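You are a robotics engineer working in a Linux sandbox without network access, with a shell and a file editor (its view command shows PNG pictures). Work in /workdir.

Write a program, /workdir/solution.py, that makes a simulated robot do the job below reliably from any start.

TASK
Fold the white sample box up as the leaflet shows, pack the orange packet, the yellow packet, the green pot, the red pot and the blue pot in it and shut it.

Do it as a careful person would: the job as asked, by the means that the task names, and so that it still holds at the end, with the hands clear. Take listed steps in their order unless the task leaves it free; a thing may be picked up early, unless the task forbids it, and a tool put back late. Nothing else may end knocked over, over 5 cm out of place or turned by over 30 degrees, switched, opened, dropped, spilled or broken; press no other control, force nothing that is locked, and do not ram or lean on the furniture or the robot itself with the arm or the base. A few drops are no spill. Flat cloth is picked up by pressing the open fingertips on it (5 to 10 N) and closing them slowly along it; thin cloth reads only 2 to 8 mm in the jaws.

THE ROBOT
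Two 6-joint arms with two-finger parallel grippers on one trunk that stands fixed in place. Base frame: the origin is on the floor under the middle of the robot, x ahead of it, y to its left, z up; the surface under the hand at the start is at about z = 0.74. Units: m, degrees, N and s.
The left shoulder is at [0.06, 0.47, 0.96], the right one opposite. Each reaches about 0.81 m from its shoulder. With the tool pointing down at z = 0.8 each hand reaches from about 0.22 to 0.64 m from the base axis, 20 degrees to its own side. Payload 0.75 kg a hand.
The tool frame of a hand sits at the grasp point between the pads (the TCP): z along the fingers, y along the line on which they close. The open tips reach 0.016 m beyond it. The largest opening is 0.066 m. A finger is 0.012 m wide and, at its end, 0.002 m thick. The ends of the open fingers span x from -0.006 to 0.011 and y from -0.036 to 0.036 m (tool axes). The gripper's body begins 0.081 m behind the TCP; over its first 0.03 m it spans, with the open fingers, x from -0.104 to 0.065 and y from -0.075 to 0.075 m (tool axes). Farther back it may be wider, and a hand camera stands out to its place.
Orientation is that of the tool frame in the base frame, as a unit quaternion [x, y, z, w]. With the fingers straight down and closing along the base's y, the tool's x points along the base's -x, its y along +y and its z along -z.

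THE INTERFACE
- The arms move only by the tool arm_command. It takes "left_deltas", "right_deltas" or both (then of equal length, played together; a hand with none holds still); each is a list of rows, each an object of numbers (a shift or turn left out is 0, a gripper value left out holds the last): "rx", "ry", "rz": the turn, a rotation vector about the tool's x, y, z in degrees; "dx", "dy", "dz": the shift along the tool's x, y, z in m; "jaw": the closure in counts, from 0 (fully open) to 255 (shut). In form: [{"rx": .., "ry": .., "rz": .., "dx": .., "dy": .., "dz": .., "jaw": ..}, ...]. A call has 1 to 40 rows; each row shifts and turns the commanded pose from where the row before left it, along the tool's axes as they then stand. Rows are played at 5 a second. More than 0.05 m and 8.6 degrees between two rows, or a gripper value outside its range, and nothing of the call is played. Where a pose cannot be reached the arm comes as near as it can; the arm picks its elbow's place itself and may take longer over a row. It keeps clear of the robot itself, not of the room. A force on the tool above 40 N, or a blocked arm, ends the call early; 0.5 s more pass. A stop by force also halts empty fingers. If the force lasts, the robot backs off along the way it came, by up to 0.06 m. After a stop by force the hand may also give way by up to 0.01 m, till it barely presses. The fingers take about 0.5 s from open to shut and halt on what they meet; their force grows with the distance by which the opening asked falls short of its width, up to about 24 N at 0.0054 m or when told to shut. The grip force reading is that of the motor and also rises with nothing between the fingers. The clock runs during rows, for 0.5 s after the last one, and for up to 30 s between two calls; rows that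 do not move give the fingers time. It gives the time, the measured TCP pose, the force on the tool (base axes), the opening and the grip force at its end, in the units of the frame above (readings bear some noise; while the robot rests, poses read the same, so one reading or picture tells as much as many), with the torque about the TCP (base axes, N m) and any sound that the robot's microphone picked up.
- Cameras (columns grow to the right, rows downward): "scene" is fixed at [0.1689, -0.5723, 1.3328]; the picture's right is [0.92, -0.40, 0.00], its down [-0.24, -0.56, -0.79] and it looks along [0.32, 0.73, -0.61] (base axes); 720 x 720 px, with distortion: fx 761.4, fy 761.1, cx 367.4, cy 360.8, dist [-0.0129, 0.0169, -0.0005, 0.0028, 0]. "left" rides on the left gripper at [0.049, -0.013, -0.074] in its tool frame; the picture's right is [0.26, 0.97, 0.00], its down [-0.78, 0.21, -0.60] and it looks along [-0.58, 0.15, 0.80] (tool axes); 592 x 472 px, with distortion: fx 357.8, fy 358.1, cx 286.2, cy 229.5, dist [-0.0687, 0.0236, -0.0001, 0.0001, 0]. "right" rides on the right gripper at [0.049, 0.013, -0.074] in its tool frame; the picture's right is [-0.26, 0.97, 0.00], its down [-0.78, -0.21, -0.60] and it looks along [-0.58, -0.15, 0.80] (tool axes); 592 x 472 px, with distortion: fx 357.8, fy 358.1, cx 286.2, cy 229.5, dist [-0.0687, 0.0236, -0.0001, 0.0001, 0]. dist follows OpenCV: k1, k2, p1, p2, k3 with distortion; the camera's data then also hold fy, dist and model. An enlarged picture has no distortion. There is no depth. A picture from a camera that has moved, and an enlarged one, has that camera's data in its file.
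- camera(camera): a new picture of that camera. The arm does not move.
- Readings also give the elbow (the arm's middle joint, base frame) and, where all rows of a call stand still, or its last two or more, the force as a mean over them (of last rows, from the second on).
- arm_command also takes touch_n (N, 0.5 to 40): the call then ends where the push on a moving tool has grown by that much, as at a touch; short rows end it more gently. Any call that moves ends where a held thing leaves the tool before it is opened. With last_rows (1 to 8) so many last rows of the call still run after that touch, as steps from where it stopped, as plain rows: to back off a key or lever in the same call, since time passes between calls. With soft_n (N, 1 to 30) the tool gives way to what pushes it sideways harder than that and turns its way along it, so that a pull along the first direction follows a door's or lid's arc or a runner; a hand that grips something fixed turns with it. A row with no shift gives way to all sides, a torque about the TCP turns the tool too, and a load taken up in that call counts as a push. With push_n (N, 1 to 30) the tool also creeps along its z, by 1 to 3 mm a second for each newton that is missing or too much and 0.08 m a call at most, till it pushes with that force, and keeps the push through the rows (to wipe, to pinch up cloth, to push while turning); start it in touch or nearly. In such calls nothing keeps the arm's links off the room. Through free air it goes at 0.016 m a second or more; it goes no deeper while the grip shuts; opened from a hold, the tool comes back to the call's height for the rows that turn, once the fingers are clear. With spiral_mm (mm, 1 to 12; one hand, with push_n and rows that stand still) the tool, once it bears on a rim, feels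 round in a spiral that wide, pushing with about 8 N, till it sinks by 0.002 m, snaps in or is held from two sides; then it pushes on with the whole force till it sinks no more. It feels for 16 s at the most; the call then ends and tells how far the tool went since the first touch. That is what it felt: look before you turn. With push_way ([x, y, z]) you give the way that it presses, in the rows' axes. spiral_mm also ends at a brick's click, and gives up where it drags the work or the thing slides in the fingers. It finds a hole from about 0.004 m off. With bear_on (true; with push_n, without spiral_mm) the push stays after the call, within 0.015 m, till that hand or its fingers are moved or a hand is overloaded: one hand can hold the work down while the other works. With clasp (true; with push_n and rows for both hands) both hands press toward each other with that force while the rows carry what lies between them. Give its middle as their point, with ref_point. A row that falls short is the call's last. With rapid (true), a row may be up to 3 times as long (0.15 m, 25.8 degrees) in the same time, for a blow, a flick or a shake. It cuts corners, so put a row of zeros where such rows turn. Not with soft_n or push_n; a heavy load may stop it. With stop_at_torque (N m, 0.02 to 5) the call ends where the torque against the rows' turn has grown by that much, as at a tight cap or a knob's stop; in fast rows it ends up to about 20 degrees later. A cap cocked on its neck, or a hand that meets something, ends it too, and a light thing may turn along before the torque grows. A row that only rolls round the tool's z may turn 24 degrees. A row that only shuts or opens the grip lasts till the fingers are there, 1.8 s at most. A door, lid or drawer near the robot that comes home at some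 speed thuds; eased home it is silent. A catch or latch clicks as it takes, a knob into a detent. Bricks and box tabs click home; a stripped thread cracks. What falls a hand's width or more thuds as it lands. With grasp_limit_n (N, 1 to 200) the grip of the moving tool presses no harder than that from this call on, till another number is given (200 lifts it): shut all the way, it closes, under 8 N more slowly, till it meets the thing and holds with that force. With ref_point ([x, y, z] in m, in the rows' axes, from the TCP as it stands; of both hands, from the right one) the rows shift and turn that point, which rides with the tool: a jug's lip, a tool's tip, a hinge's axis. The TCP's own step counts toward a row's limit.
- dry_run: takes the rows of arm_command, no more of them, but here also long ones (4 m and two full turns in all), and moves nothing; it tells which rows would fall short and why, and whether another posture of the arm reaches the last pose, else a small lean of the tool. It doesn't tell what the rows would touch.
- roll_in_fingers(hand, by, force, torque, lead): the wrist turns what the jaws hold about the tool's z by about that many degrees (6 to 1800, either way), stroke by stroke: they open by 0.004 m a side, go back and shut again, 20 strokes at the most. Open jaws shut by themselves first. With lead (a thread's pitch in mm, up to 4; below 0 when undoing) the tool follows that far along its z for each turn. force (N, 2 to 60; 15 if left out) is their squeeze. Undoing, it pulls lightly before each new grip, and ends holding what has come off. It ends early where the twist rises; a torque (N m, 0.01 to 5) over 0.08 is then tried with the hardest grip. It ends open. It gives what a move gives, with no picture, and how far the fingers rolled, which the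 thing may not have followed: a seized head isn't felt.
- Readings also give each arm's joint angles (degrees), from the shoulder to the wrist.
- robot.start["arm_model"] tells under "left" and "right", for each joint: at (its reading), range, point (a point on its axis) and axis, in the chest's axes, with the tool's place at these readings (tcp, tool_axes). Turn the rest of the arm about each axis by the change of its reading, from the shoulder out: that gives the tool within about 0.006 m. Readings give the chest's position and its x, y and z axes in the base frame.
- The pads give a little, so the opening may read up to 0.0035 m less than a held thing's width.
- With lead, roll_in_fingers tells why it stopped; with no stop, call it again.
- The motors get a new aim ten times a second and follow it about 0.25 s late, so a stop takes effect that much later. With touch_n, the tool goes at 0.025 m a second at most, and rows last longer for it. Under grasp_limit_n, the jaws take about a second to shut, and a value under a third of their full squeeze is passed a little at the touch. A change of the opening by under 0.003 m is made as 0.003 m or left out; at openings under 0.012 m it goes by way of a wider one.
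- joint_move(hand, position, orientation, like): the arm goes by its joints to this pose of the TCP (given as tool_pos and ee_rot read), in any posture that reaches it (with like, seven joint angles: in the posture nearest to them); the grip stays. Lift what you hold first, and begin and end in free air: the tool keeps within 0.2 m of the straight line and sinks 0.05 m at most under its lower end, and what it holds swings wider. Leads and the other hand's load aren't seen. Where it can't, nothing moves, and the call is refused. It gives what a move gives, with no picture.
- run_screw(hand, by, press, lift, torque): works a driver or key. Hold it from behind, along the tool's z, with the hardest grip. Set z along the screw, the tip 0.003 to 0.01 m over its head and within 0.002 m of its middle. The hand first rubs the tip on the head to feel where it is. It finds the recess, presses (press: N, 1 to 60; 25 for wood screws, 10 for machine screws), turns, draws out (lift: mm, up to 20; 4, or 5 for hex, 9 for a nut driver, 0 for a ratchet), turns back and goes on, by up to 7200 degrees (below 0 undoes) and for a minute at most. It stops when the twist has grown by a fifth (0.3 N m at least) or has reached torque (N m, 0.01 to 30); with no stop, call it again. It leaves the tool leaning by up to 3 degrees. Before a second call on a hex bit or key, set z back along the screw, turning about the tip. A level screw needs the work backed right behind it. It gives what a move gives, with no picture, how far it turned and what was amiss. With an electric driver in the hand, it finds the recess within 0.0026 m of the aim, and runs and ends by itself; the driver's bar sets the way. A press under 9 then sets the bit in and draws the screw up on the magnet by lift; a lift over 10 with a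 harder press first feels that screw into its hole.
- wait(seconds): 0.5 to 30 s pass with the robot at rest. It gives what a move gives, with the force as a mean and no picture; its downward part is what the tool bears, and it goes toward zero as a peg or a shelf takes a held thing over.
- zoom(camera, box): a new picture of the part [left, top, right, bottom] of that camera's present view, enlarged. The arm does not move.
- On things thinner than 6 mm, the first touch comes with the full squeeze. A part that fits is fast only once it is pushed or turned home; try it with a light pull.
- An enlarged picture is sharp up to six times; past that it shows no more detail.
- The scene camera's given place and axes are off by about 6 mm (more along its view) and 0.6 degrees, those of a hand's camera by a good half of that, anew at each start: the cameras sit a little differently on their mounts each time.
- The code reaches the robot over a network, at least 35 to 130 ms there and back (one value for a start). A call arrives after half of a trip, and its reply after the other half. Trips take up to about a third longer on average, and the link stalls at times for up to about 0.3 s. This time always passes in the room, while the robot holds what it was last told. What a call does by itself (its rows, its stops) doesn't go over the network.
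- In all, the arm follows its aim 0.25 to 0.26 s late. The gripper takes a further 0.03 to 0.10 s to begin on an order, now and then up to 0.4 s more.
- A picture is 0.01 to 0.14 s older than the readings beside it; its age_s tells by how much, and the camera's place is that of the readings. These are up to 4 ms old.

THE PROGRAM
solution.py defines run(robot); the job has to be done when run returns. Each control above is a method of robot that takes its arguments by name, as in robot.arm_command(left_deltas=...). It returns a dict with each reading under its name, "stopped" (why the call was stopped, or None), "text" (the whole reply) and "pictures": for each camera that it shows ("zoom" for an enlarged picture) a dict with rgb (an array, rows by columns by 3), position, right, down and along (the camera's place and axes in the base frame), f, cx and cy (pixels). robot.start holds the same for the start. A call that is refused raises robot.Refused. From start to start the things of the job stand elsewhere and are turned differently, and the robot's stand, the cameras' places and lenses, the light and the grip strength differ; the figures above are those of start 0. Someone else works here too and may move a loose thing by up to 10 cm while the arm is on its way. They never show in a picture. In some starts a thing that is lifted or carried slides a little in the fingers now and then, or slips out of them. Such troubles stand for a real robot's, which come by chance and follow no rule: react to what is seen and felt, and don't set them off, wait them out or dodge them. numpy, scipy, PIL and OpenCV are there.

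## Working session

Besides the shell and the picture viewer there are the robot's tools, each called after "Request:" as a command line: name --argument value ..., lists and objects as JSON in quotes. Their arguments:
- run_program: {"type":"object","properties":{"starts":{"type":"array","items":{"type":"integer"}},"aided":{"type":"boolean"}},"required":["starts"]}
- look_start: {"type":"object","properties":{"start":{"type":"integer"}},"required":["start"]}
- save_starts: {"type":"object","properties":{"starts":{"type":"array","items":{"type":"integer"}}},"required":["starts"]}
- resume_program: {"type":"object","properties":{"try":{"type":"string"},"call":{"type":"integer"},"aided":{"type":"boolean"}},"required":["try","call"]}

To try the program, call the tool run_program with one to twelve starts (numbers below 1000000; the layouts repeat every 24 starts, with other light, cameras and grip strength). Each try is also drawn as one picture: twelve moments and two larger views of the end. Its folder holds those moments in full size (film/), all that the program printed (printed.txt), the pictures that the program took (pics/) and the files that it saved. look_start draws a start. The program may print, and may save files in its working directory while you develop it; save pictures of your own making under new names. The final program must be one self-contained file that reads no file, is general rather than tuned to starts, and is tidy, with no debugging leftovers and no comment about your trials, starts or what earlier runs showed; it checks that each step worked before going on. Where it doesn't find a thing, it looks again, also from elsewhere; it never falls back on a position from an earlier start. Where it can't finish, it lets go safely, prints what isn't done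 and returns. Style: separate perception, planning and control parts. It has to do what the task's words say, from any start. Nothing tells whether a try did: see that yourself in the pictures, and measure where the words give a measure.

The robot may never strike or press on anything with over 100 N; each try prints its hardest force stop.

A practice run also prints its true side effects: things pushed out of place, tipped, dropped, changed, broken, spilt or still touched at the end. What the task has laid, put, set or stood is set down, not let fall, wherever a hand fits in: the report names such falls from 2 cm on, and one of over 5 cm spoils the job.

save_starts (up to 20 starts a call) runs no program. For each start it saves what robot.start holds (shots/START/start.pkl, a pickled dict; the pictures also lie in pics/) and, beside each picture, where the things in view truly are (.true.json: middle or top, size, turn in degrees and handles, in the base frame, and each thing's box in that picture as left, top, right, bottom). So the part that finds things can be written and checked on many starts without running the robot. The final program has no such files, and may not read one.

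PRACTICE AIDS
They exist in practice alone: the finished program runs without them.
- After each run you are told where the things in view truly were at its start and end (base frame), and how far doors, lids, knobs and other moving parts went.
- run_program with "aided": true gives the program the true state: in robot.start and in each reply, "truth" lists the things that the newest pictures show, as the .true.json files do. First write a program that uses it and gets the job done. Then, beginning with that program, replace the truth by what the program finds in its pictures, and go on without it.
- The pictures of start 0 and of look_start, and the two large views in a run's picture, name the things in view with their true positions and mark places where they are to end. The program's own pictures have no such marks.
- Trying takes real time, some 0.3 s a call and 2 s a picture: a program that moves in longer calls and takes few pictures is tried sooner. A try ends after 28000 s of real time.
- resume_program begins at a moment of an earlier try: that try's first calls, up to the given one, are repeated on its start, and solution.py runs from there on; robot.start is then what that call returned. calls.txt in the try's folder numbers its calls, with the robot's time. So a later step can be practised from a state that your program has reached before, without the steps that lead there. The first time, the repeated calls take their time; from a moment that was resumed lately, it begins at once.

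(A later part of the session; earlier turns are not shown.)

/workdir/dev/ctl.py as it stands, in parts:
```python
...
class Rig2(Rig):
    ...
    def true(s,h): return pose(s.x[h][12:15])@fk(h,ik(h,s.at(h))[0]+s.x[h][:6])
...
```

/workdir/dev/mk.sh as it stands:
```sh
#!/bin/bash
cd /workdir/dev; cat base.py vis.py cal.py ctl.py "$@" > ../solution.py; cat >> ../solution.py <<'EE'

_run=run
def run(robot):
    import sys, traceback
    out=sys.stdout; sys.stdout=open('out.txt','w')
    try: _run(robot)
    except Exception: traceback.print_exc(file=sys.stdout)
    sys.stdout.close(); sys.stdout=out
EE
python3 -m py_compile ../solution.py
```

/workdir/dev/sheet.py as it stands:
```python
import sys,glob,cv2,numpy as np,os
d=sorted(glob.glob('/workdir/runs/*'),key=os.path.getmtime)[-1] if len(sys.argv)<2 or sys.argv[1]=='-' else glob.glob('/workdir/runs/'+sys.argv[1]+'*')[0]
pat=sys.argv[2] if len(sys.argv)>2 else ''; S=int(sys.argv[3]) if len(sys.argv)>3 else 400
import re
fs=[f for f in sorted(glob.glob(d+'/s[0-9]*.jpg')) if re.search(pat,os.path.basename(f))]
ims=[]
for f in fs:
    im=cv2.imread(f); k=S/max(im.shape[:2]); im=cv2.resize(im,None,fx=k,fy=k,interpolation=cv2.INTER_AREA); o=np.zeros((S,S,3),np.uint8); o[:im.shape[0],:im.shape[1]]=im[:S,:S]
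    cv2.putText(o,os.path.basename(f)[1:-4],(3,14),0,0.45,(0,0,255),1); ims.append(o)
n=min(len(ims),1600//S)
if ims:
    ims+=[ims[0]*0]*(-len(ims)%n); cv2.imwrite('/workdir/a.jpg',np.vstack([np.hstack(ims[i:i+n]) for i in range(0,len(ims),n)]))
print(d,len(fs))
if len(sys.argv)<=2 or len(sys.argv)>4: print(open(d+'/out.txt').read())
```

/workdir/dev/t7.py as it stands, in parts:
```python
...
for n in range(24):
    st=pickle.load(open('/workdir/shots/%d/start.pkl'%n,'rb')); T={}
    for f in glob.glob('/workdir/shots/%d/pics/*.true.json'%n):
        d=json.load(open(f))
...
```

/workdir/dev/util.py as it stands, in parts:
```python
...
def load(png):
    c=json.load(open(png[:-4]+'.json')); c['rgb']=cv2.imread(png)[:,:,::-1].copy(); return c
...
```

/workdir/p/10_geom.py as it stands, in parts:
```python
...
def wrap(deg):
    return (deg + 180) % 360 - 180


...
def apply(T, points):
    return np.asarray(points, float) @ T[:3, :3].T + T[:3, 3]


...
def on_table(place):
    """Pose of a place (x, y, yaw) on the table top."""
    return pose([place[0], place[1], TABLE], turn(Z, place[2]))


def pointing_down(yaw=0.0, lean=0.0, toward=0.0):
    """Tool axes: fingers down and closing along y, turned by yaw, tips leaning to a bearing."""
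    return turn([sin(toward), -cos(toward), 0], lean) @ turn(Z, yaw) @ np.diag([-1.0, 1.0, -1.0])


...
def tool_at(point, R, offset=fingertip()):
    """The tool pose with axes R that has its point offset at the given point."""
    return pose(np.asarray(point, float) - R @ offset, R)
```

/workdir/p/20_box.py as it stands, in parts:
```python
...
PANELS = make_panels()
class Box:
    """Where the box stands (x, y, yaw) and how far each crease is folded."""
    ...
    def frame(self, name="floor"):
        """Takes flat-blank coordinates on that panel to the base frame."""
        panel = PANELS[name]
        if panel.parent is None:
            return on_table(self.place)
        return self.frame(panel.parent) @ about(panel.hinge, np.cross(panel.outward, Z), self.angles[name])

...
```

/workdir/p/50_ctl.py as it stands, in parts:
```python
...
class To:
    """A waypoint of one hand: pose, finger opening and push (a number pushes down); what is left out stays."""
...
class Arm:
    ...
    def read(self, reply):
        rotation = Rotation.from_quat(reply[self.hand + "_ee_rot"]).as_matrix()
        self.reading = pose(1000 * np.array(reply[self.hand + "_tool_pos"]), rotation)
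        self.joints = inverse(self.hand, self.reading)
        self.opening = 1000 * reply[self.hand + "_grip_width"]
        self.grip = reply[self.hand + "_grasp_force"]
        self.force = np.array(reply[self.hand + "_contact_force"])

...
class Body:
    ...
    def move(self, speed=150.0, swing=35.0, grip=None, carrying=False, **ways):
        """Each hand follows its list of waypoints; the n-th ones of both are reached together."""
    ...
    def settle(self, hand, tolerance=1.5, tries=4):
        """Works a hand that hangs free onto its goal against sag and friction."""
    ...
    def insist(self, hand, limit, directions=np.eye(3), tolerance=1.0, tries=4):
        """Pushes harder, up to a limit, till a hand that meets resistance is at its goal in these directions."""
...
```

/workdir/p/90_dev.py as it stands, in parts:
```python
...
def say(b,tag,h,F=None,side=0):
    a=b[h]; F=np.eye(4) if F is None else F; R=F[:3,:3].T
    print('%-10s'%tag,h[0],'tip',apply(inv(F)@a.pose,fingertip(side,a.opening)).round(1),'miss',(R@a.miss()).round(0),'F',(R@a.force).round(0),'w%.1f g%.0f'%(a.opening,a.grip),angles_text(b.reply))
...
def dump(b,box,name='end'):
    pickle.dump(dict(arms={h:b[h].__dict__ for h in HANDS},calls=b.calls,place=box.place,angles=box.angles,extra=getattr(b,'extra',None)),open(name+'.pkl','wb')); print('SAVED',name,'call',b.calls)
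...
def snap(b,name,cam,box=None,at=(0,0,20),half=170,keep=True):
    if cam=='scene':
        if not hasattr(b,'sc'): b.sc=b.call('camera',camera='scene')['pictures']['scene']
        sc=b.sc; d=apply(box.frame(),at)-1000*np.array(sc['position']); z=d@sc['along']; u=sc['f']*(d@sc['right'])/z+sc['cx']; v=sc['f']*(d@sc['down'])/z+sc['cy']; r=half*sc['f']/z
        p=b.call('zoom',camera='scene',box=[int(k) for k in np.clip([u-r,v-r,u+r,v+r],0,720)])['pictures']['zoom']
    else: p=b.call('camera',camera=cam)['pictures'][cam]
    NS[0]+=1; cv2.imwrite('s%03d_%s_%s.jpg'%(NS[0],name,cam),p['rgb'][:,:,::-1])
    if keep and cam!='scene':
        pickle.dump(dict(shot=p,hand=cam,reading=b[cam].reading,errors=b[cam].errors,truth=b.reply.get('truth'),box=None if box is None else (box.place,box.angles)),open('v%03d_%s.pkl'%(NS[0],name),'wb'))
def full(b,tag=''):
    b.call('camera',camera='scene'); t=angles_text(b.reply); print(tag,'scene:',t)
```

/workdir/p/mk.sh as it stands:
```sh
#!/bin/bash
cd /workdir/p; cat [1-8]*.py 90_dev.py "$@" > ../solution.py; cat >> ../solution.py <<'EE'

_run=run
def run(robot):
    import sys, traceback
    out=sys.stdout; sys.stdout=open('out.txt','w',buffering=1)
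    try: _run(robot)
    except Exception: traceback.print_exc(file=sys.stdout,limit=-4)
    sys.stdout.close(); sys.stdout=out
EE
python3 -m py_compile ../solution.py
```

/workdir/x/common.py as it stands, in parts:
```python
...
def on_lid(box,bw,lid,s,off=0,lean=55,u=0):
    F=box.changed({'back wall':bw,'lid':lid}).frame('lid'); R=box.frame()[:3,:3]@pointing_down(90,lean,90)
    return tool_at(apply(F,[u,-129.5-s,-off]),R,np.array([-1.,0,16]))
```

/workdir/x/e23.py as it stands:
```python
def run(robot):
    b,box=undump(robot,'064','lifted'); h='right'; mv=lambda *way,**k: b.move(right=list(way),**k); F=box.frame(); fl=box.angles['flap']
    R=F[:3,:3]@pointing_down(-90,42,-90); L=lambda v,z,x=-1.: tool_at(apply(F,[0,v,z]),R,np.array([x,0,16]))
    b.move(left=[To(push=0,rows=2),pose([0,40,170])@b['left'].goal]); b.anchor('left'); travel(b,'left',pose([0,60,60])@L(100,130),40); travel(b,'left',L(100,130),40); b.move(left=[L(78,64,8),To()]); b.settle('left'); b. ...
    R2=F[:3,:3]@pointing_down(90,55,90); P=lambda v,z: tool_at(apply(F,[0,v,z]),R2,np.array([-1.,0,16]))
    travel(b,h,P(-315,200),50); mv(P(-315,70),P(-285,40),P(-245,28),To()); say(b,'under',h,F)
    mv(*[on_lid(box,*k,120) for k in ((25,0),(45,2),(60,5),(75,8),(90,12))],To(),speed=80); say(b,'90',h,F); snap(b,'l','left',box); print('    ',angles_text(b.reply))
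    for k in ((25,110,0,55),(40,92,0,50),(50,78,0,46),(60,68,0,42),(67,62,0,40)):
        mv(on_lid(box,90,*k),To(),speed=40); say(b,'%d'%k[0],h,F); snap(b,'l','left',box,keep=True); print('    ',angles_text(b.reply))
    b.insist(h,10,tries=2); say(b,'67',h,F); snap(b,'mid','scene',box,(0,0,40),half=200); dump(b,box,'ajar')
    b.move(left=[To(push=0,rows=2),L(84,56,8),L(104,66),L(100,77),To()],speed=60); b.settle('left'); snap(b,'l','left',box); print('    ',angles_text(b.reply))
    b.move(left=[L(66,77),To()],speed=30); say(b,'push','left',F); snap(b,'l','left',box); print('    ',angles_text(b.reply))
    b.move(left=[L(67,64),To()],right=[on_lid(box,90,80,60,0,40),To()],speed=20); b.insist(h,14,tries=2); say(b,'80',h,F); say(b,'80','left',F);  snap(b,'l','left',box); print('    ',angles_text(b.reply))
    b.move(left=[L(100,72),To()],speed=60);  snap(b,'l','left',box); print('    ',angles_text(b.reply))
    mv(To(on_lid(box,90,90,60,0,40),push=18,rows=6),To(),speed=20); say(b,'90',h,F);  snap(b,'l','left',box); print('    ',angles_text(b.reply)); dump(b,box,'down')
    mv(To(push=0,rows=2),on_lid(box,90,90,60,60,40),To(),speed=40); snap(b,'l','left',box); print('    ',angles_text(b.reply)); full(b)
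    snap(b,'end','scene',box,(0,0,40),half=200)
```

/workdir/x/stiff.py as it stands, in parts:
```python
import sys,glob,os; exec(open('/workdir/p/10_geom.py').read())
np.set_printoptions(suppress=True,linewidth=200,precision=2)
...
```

View /workdir/a.jpg

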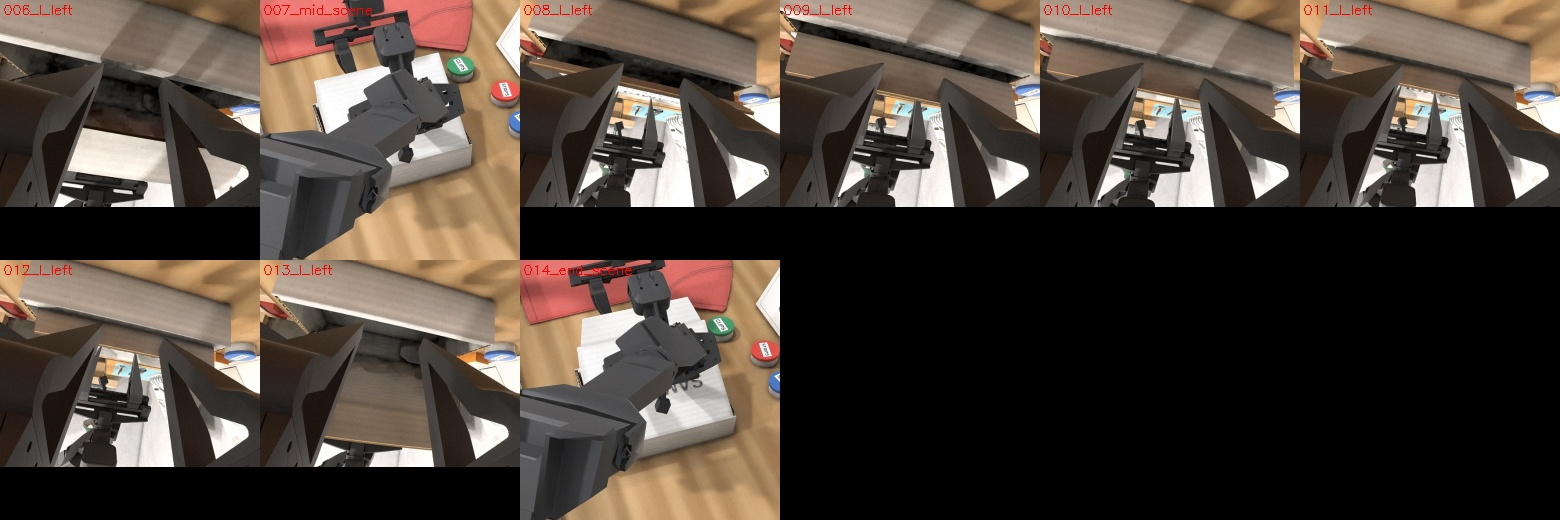

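```bash
cd /workdir; python3 - <<'E'
s=open('/workdir/x/e23.py').read()
i=s.index("    for k in ((25,110")
s=s[:i]+"""    mv(on_lid(box,90,25,110,0,55),on_lid(box,90,40,92,0,50),on_lid(box,90,52,76,0,46),To(),speed=50); say(b,'52',h,F); dump(b,box,'ajar')
    def see(t):
        snap(b,t,'left',box); say(b,t,h,F); say(b,t,'left',F)
    b.move(left=[To(push=0,rows=2),L(84,56,8),L(112,66,8),To()],speed=60); see('left')
    R=F[:3,:3]@pointing_down(-90,36,-90); L=lambda v,z: tool_at(apply(F,[0,v,z]),R,np.array([-6.,0,16]))
    b.move(left=[L(105,80),To()],right=[on_lid(box,90,60,68,0,42),on_lid(box,90,67,62,0,40),To()],speed=40); b.settle('left'); b.insist(h,10,tries=2); see('67')
    b.move(left=[L(66,80),To()],speed=30); b.insist('left',8,tries=2); see('push')
    for lid,v,z in ((74,67,69),(81,68,65)):
        b.move(left=[L(v,z),To()],right=[on_lid(box,90,lid,60,0,40),To()],speed=20); b.insist(h,14,tries=2); see('%d'%lid)
    b.move(left=[To(L(100,75),push=0),To()],speed=60); see('back')
    mv(To(on_lid(box,90,90,60,0,40),push=18,rows=6),To(),speed=20); see('90'); dump(b,box,'down')
    mv(To(push=0,rows=2),on_lid(box,90,90,60,60,40),To(),speed=40); see('free'); full(b)
    snap(b,'end','scene',box,(0,0,40),half=200)
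"""
open('/workdir/x/e23.py','w').write(s)
E
cd p; ./mk.sh ../x/common.py ../x/e23.py
```

```text
(no output)
```

Request:
resume_program --try "064_start6" --call 484 --aided true

```text
start 6: the program ran to its end; ended at 983 s after 41 calls; force stops 0; side effects: none; picture: runs/069_start6/film.png
truly, at the start (base frame, m): white sample box middle [0.389, 0.011, 0.741], turned -177.0 degrees; orange packet middle [0.598, -0.048, 0.75], turned -99.0 degrees; white sample box inside top [0.389, 0.01, 0.743], turned -177.0 degrees; yellow packet middle [0.607, -0.196, 0.75], turned -97.0 degrees; green pot middle [0.554, 0.194, 0.75], turned -89.0 degrees; red pot middle [0.6, 0.108, 0.75], turned -102.0 degrees; blue pot middle [0.596, 0.031, 0.75], turned -80.0 degrees; white sample box wall top middle [0.382, 0.144, 0.741], turned to -0.0 degrees (shut 90.0, open 0.0); white sample box inner wall middle [0.38, 0.171, 0.741], turned to 0.0 degrees (shut 90.0, open 0.0); white sample box front wall middle [0.383, 0.117, 0.741], turned to -0.0 degrees (shut 90.0, open 0.0); white sample box right front ear middle [0.258, 0.112, 0.741], turned to -0.0 degrees (shut 90.0, open 0.0); white sample box back wall middle [0.395, -0.094, 0.741], turned to -0.0 degrees (shut 90.0, open 0.0); white sample box right back ear middle [0.27, -0.101, 0.741], turned to 0.0 degrees (shut 90.0, open 0.0); white sample box lid middle [0.401, -0.195, 0.741], turned to 0.0 degrees (shut 90.0, open 0.0); white sample box right lid wing middle [0.286, -0.204, 0.741], turned to 0.0 degrees (shut 90.0, open 0.0); white sample box right side middle [0.264, 0.004, 0.741], turned to 0.0 degrees (shut 90.0, open 0.0)
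truly, at the end (base frame, m): white sample box middle [0.383, 0.07, 0.741], turned 178.0 degrees; orange packet middle [0.598, -0.048, 0.75], turned -99.0 degrees; white sample box inside top [0.382, 0.069, 0.743], turned 178.0 degrees; yellow packet middle [0.607, -0.196, 0.75], turned -97.0 degrees; green pot middle [0.555, 0.194, 0.75], turned -89.0 degrees; red pot middle [0.6, 0.108, 0.75], turned -102.0 degrees; blue pot middle [0.596, 0.031, 0.75], turned -80.0 degrees; white sample box wall top middle [0.385, 0.149, 0.789], turned to 90.8 degrees (shut 90.0, open 0.0); white sample box front wall middle [0.385, 0.152, 0.766], turned to 89.4 degrees (shut 90.0, open 0.0); white sample box inner wall middle [0.385, 0.145, 0.766], turned to 88.3 degrees (shut 90.0, open 0.0); white sample box lid middle [0.382, 0.065, 0.786], turned to 92.6 degrees (shut 90.0, open 0.0); white sample box right front ear middle [0.313, 0.151, 0.766], turned to 89.6 degrees (shut 90.0, open 0.0); white sample box back wall middle [0.38, -0.011, 0.766], turned to 89.9 degrees (shut 90.0, open 0.0); white sample box right lid wing middle [0.286, 0.071, 0.768], turned to 90.0 degrees (shut 90.0, open 0.0); white sample box left lid wing middle [0.479, 0.064, 0.768], turned to 91.4 degrees (shut 90.0, open 0.0); white sample box right side middle [0.281, 0.074, 0.766], turned to 89.5 degrees (shut 90.0, open 0.0)
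truly, parts that move: white sample box wall top turns from 90 (shut) to 0 (open) degrees: -0 at the start, -0 to 90.8 on the way, 90.8 at the end; white sample box inner wall turns from 90 (shut) to 0 (open) degrees: 0 at the start, 0 to 88.5 on the way, 88.3 at the end; white sample box front wall turns from 90 (shut) to 0 (open) degrees: -0 at the start, -0 to 89.9 on the way, 89.4 at the end; white sample box right front ear turns from 90 (shut) to 0 (open) degrees: -0 at the start, -0 to 89.6 on the way, 89.6 at the end; white sample box back wall turns from 90 (shut) to 0 (open) degrees: -0 at the start, -0 to 90.6 on the way, 89.9 at the end; white sample box right back ear turns from 90 (shut) to 0 (open) degrees: 0 at the start, 0 to 90.6 on the way, 89.6 at the end; white sample box lid turns from 90 (shut) to 0 (open) degrees: 0 at the start, -0.2 to 92.6 on the way, 92.6 at the end; white sample box right lid wing turns from 90 (shut) to 0 (open) degrees: 0 at the start, 0 to 90 on the way, 90 at the end
```

```bash
cd /workdir; python3 dev/sheet.py - 's00[3-9]|s01[0-6]' 200 1 | sed -E 's/ (SN|SF|ENF|EFF|WT|FW|IW|ENB|EFB)=[0-9]+//g' | grep -v '^     ' | cut -c1-190
```

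```text
/workdir/runs/069_start6 8
pin        l tip [ 0.1 76.1 54. ] miss [-0. -1. -0.] F [ 4. -3. 25.] w40.5 g0 FL=75 WN=90 @385,74,2,-2
under      r tip [   1.3 -248.4   26.5] miss [-1.  1. -3.] F [-2. -1.  3.] w49.8 g0 FL=75 WN=90 WF=91 @385,74,2,-2
90         r tip [  0.3 -62.1 163.3] miss [-0.  1. -0.] F [-3. -4.  1.] w49.8 g0 LID=10 FL=75 WN=90 WF=91 @385,74,2,-2 tilt1
52         r tip [  1.7 -25.4  97. ] miss [-2. -1. -3.] F [-2. -3.  4.] w49.8 g0 LID=51 FL=75 BW=90 WN=90 WF=91 @385,75,1,-2
SAVED ajar call 498
left       r tip [  1.6 -25.2  96.6] miss [-2. -1. -3.] F [-2. -4.  3.] w49.8 g0 LID=51 FL=75 BW=90 WN=90 WF=91 @385,75,1,-2
left       l tip [ -0.5 108.2  69.4] miss [ 0.  1. -1.] F [ 4. -1. -3.] w40.5 g0 LID=51 FL=75 BW=90 WN=90 WF=91 @385,75,1,-2
67         r tip [ -0.1 -28.5  72.1] miss [ 0. -0. -0.] F [-1. -2.  4.] w49.8 g0 LID=71 FL=75 BW=90 WN=90 @385,75,1,-2
67         l tip [  0.2 112.6  75.1] miss [-0.  1. -1.] F [ 0.  0. -3.] w40.5 g0 LID=71 FL=75 BW=90 WN=90 @385,75,1,-2
push       r tip [ -0.2 -30.3  68.3] miss [0. 1. 4.] F [-4. -6.  6.] w49.5 g0 FL=84 LID=77 BW=88 WN=90 @385,74,1,-2
push       l tip [ 2.4 77.  74. ] miss [-2. -3.  0.] F [-3.  8.  4.] w40.5 g0 FL=84 LID=77 BW=88 WN=90 @385,74,1,-2
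74         r tip [  2.5 -26.6  69.1] miss [-2. -1. -5.] F [ -6. -12.  19.] w50.4 g1 FL=92 LID=74 BW=91 WN=90 @386,74,1,-2
74         l tip [ 1.9 79.7 62.3] miss [-2. -5.  1.] F [-0.  6.  3.] w40.5 g0 FL=92 LID=74 BW=91 WN=90 @386,74,1,-2
81         r tip [ -1.7 -29.5  53.8] miss [2. 3. 3.] F [5. 3. 6.] w50.1 g1 LID=92 FL=88 BW=90 WN=90 @382,69,1,-1
81         l tip [-8.7 68.6 59.1] miss [8. 7. 0.] F [ 0. -0.  1.] w40.5 g0 LID=92 FL=88 BW=90 WN=90 @382,69,1,-1
back       r tip [ -1.8 -29.6  53.7] miss [2. 3. 3.] F [6. 4. 6.] w50.1 g1 LID=93 BW=90 FL=88 WN=90 @382,69,1,-1
back       l tip [  1.7 107.5  68.1] miss [-2.  1.  1.] F [ 4. -2. -4.] w40.5 g0 LID=93 BW=90 FL=88 WN=90 @382,69,1,-1
90         r tip [ -1.6 -29.   52.9] miss [ 1.  4. -5.] F [-2. -7. 35.] w50.1 g0 LID=92 BW=91 FL=88 WN=90 @382,69,1,-2
90         l tip [  1.3 107.7  68.2] miss [-1.  0.  1.] F [ 3. -2. -3.] w40.5 g0 LID=92 BW=91 FL=88 WN=90 @382,69,1,-2
SAVED down call 520
free       r tip [ -2.4 -25.7 100.9] miss [2. 0. 7.] F [-0. -0. -2.] w49.8 g0 LID=93 FL=88 BW=90 WN=90 @383,70,1,-2
free       l tip [  0.8 107.8  68.3] miss [-1.  0.  1.] F [ 2. -2. -2.] w40.5 g0 LID=93 FL=88 BW=90 WN=90 @383,70,1,-2
 scene: LID=93 FL=88 BW=90 WF=91 @383,70,1,-2
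```

View /workdir/a.jpg

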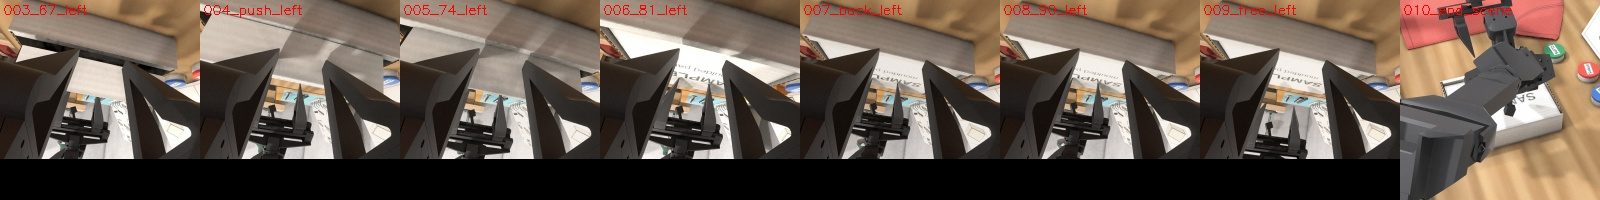

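```bash
cd /workdir; cat > x/lay2.py <<'E'
import sys,json,glob,pickle
exec(open('/workdir/p/10_geom.py').read()); exec(open('/workdir/p/20_box.py').read())
ims=[]; LAY={}
COL={'orange':(0,140,255),'yellow':(0,220,220),'green':(0,160,0),'red':(0,0,220),'blue':(220,60,0)}
for s in range(24):
    T={}
    for f in glob.glob('shots/%d/pics/*.true.json'%s):
        t=json.load(open(f)); T.update({k['name']:k for k in (t if isinstance(t,list) else t['things'])})
    b=T['white sample box']; box=Box([b['centre'][0]*1000,b['centre'][1]*1000,wrap(b['yaw']-180)])
    im=np.full((210,260,3),255,np.uint8); px=lambda p: np.int32([(380-p[1])/3,(740-p[0])/3])
    for x in (250,400,600): cv2.line(im,px((x,400)),px((x,-400)),(220,220,220))
    cv2.line(im,px((100,0)),px((800,0)),(220,220,220))
    for n,p in PANELS.items(): cv2.polylines(im,[np.array([px(q) for q in apply(box.frame(),np.c_[p.outline,0*p.outline[:,0]])])],True,(90,90,90))
    it={}
    for n,t in T.items():
        c=n.split()[0]
        if c in COL and n.split()[1] in('pot','packet'):
            p=np.array(t['centre'])*1000; it[n]=(p[0],p[1],t['yaw'])
            if 'pot' in n: cv2.circle(im,px(p),8,COL[c],-1)
            else: cv2.fillPoly(im,[np.array([px(q) for q in apply(on_table([p[0],p[1],t['yaw']]),[(a*27.5,b_*18,0) for a,b_ in((1,1),(-1,1),(-1,-1),(1,-1))])])],COL[c])
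    LAY[s]=(box.place,it)
    cv2.putText(im,str(s),(3,14),0,.5,(0,0,0)); ims.append(im)
    print(s,box.place.round().astype(int),len(it),' '.join('%s%.0f'%(n[0],min(np.hypot(p[0]-60,p[1]-470),np.hypot(p[0]-60,p[1]+470))) for n,p in sorted(it.items())),[ (n,t['centre'][:2]) for n,t in T.items() if not n.startswith('white') and n not in it][:0])
pickle.dump(LAY,open('dev/layouts.pkl','wb'))
cv2.imwrite('a.png',np.vstack([np.hstack(ims[i:i+6]) for i in range(0,24,6)]))
E
python3 x/lay2.py | sed 's/\[\]//' | paste - - | column -t -s$'\t'
```

```text
bash: column: command not found
```

View /workdir/a.png

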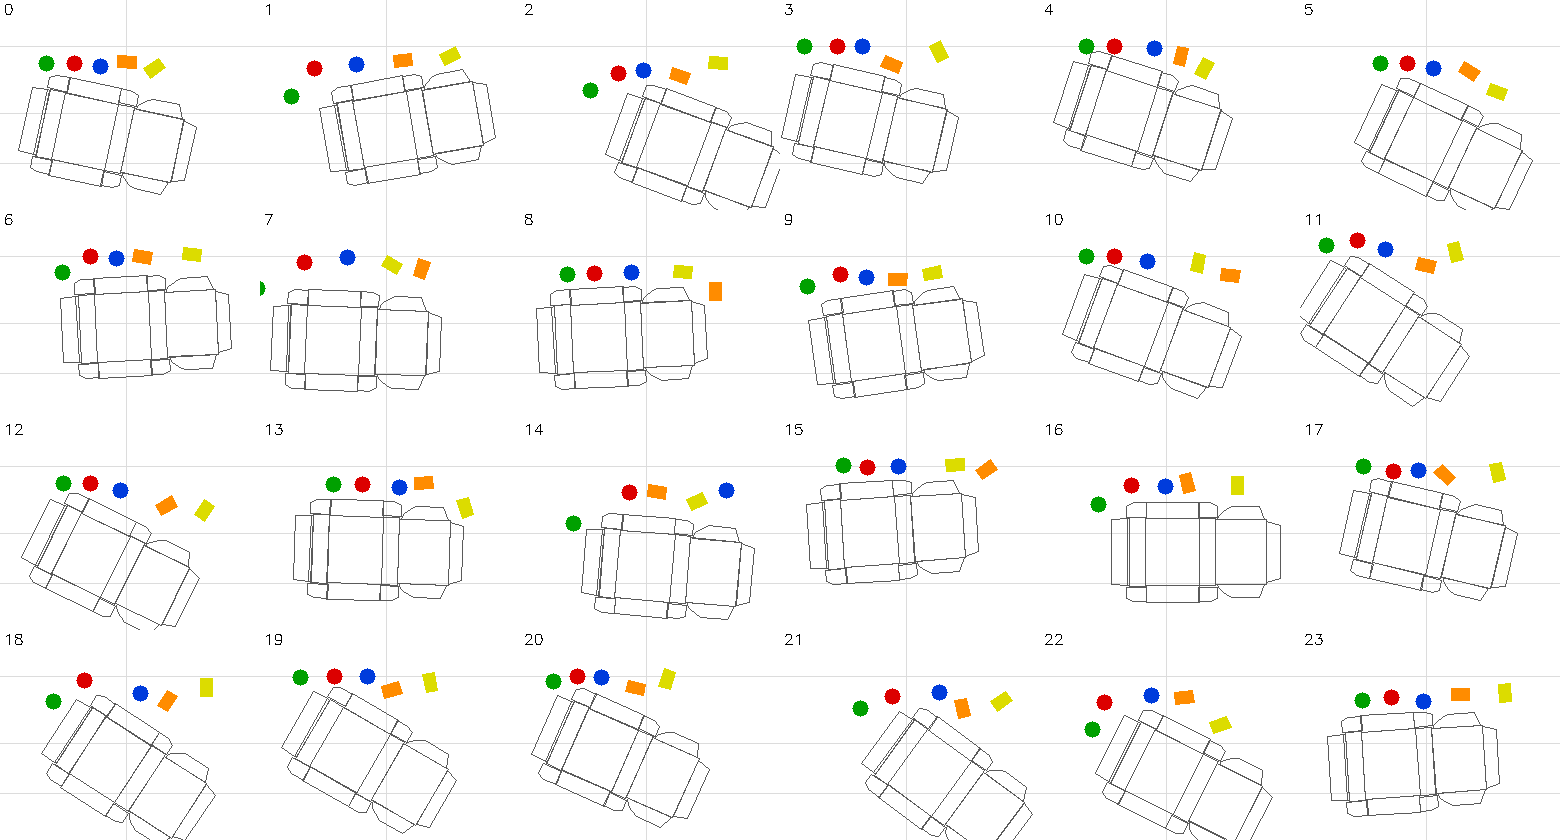

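```bash
cd /workdir; cat > x/top.py <<'E'
import sys,pickle
exec(open('/workdir/p/10_geom.py').read())
ims=[]
for s in map(int,sys.argv[1:]):
    st=pickle.load(open('shots/%d/start.pkl'%s,'rb')); out=np.zeros((300,390,3),np.uint8)
    xs=np.linspace(800,50,300); ys=np.linspace(500,-475,390); G=np.stack([*np.meshgrid(xs,ys,indexing='ij'),np.full((300,390),740.)],-1)
    for cam in ('left','right','scene'):
        p=st['pictures'][cam]; d=G-1000*np.array(p['position']); z=d@p['along']; u=p['f']*(d@p['right'])/z+p['cx']; v=p['f']*(d@p['down'])/z+p['cy']
        im=cv2.remap(p['rgb'],u.astype('f'),v.astype('f'),cv2.INTER_LINEAR); m=(im.max(2)>75)&(z>0); out[m]=im[m]
    for x in (250,400,550,600): cv2.line(out,(0,int((800-x)/2.5)),(389,int((800-x)/2.5)),(0,255,255) if x==550 else (255,255,255),1) if x!=600 else None
    cv2.line(out,(200,0),(200,299),(255,255,255)); cv2.putText(out,str(s),(3,16),0,.6,(255,255,0),2); ims.append(out[:,:,::-1])
n=4; cv2.imwrite('a.jpg',np.vstack([np.hstack(ims[i:i+n]) for i in range(0,len(ims),n)]))
E
python3 x/top.py 2 5 8 12 14 22 21 9 13 0 11 16; python3 x/lay2.py | sed 's/\[\]//' | paste - - 
```

```text
0 [345 124 -12] 5 b620 g541 o681 r581 y613 	1 [351   4  10] 5 b616 g432 o653 r538 y584 
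2 [305 -82 -20] 5 b656 g507 o585 r599 y553 	3 [381 176 -13] 5 b637 g566 o646 r600 y645 
4 [407 135 -18] 5 b690 g587 o666 r624 y594 	5 [321  10 -25] 5 b655 g593 o577 r640 y480 
6 [389  11   3] 5 b693 g566 o684 r650 y612 	7 [349 161  -2] 5 b642 g451 o621 r568 y687 
8 [357 143   3] 5 b651 g539 o509 r581 y612 	9 [338  98   8] 5 b590 g481 o647 r557 y628 
10 [394 107 -20] 5 b668 g587 o558 r624 y642 	11 [409 186 -33] 5 b659 g598 o694 r646 y674 
12 [334 107 -26] 5 b651 g564 o549 r609 y472 	13 [350  94  -2] 5 b646 g578 o609 r629 y478 
14 [301   5  -5] 5 b524 g447 o638 r624 y540 	15 [404 111   4] 5 b699 g610 o579 r644 y635 
16 [344 -18   0] 5 b670 g502 o639 r607 y548 	17 [392  61 -13] 5 b691 g608 o662 r644 y583 
18 [351  49 -33] 5 b652 g529 o582 r631 y558 	19 [379 109 -30] 5 b681 g578 o676 r624 y622 
20 [380 140 -24] 5 b633 g560 o669 r600 y670 	21 [311 -69 -36] 5 b618 g554 o538 r643 y501 
22 [313   7 -27] 5 b642 g456 o634 r542 y502 	23 [338 108   4] 5 b656 g546 o610 r601 y543 
```

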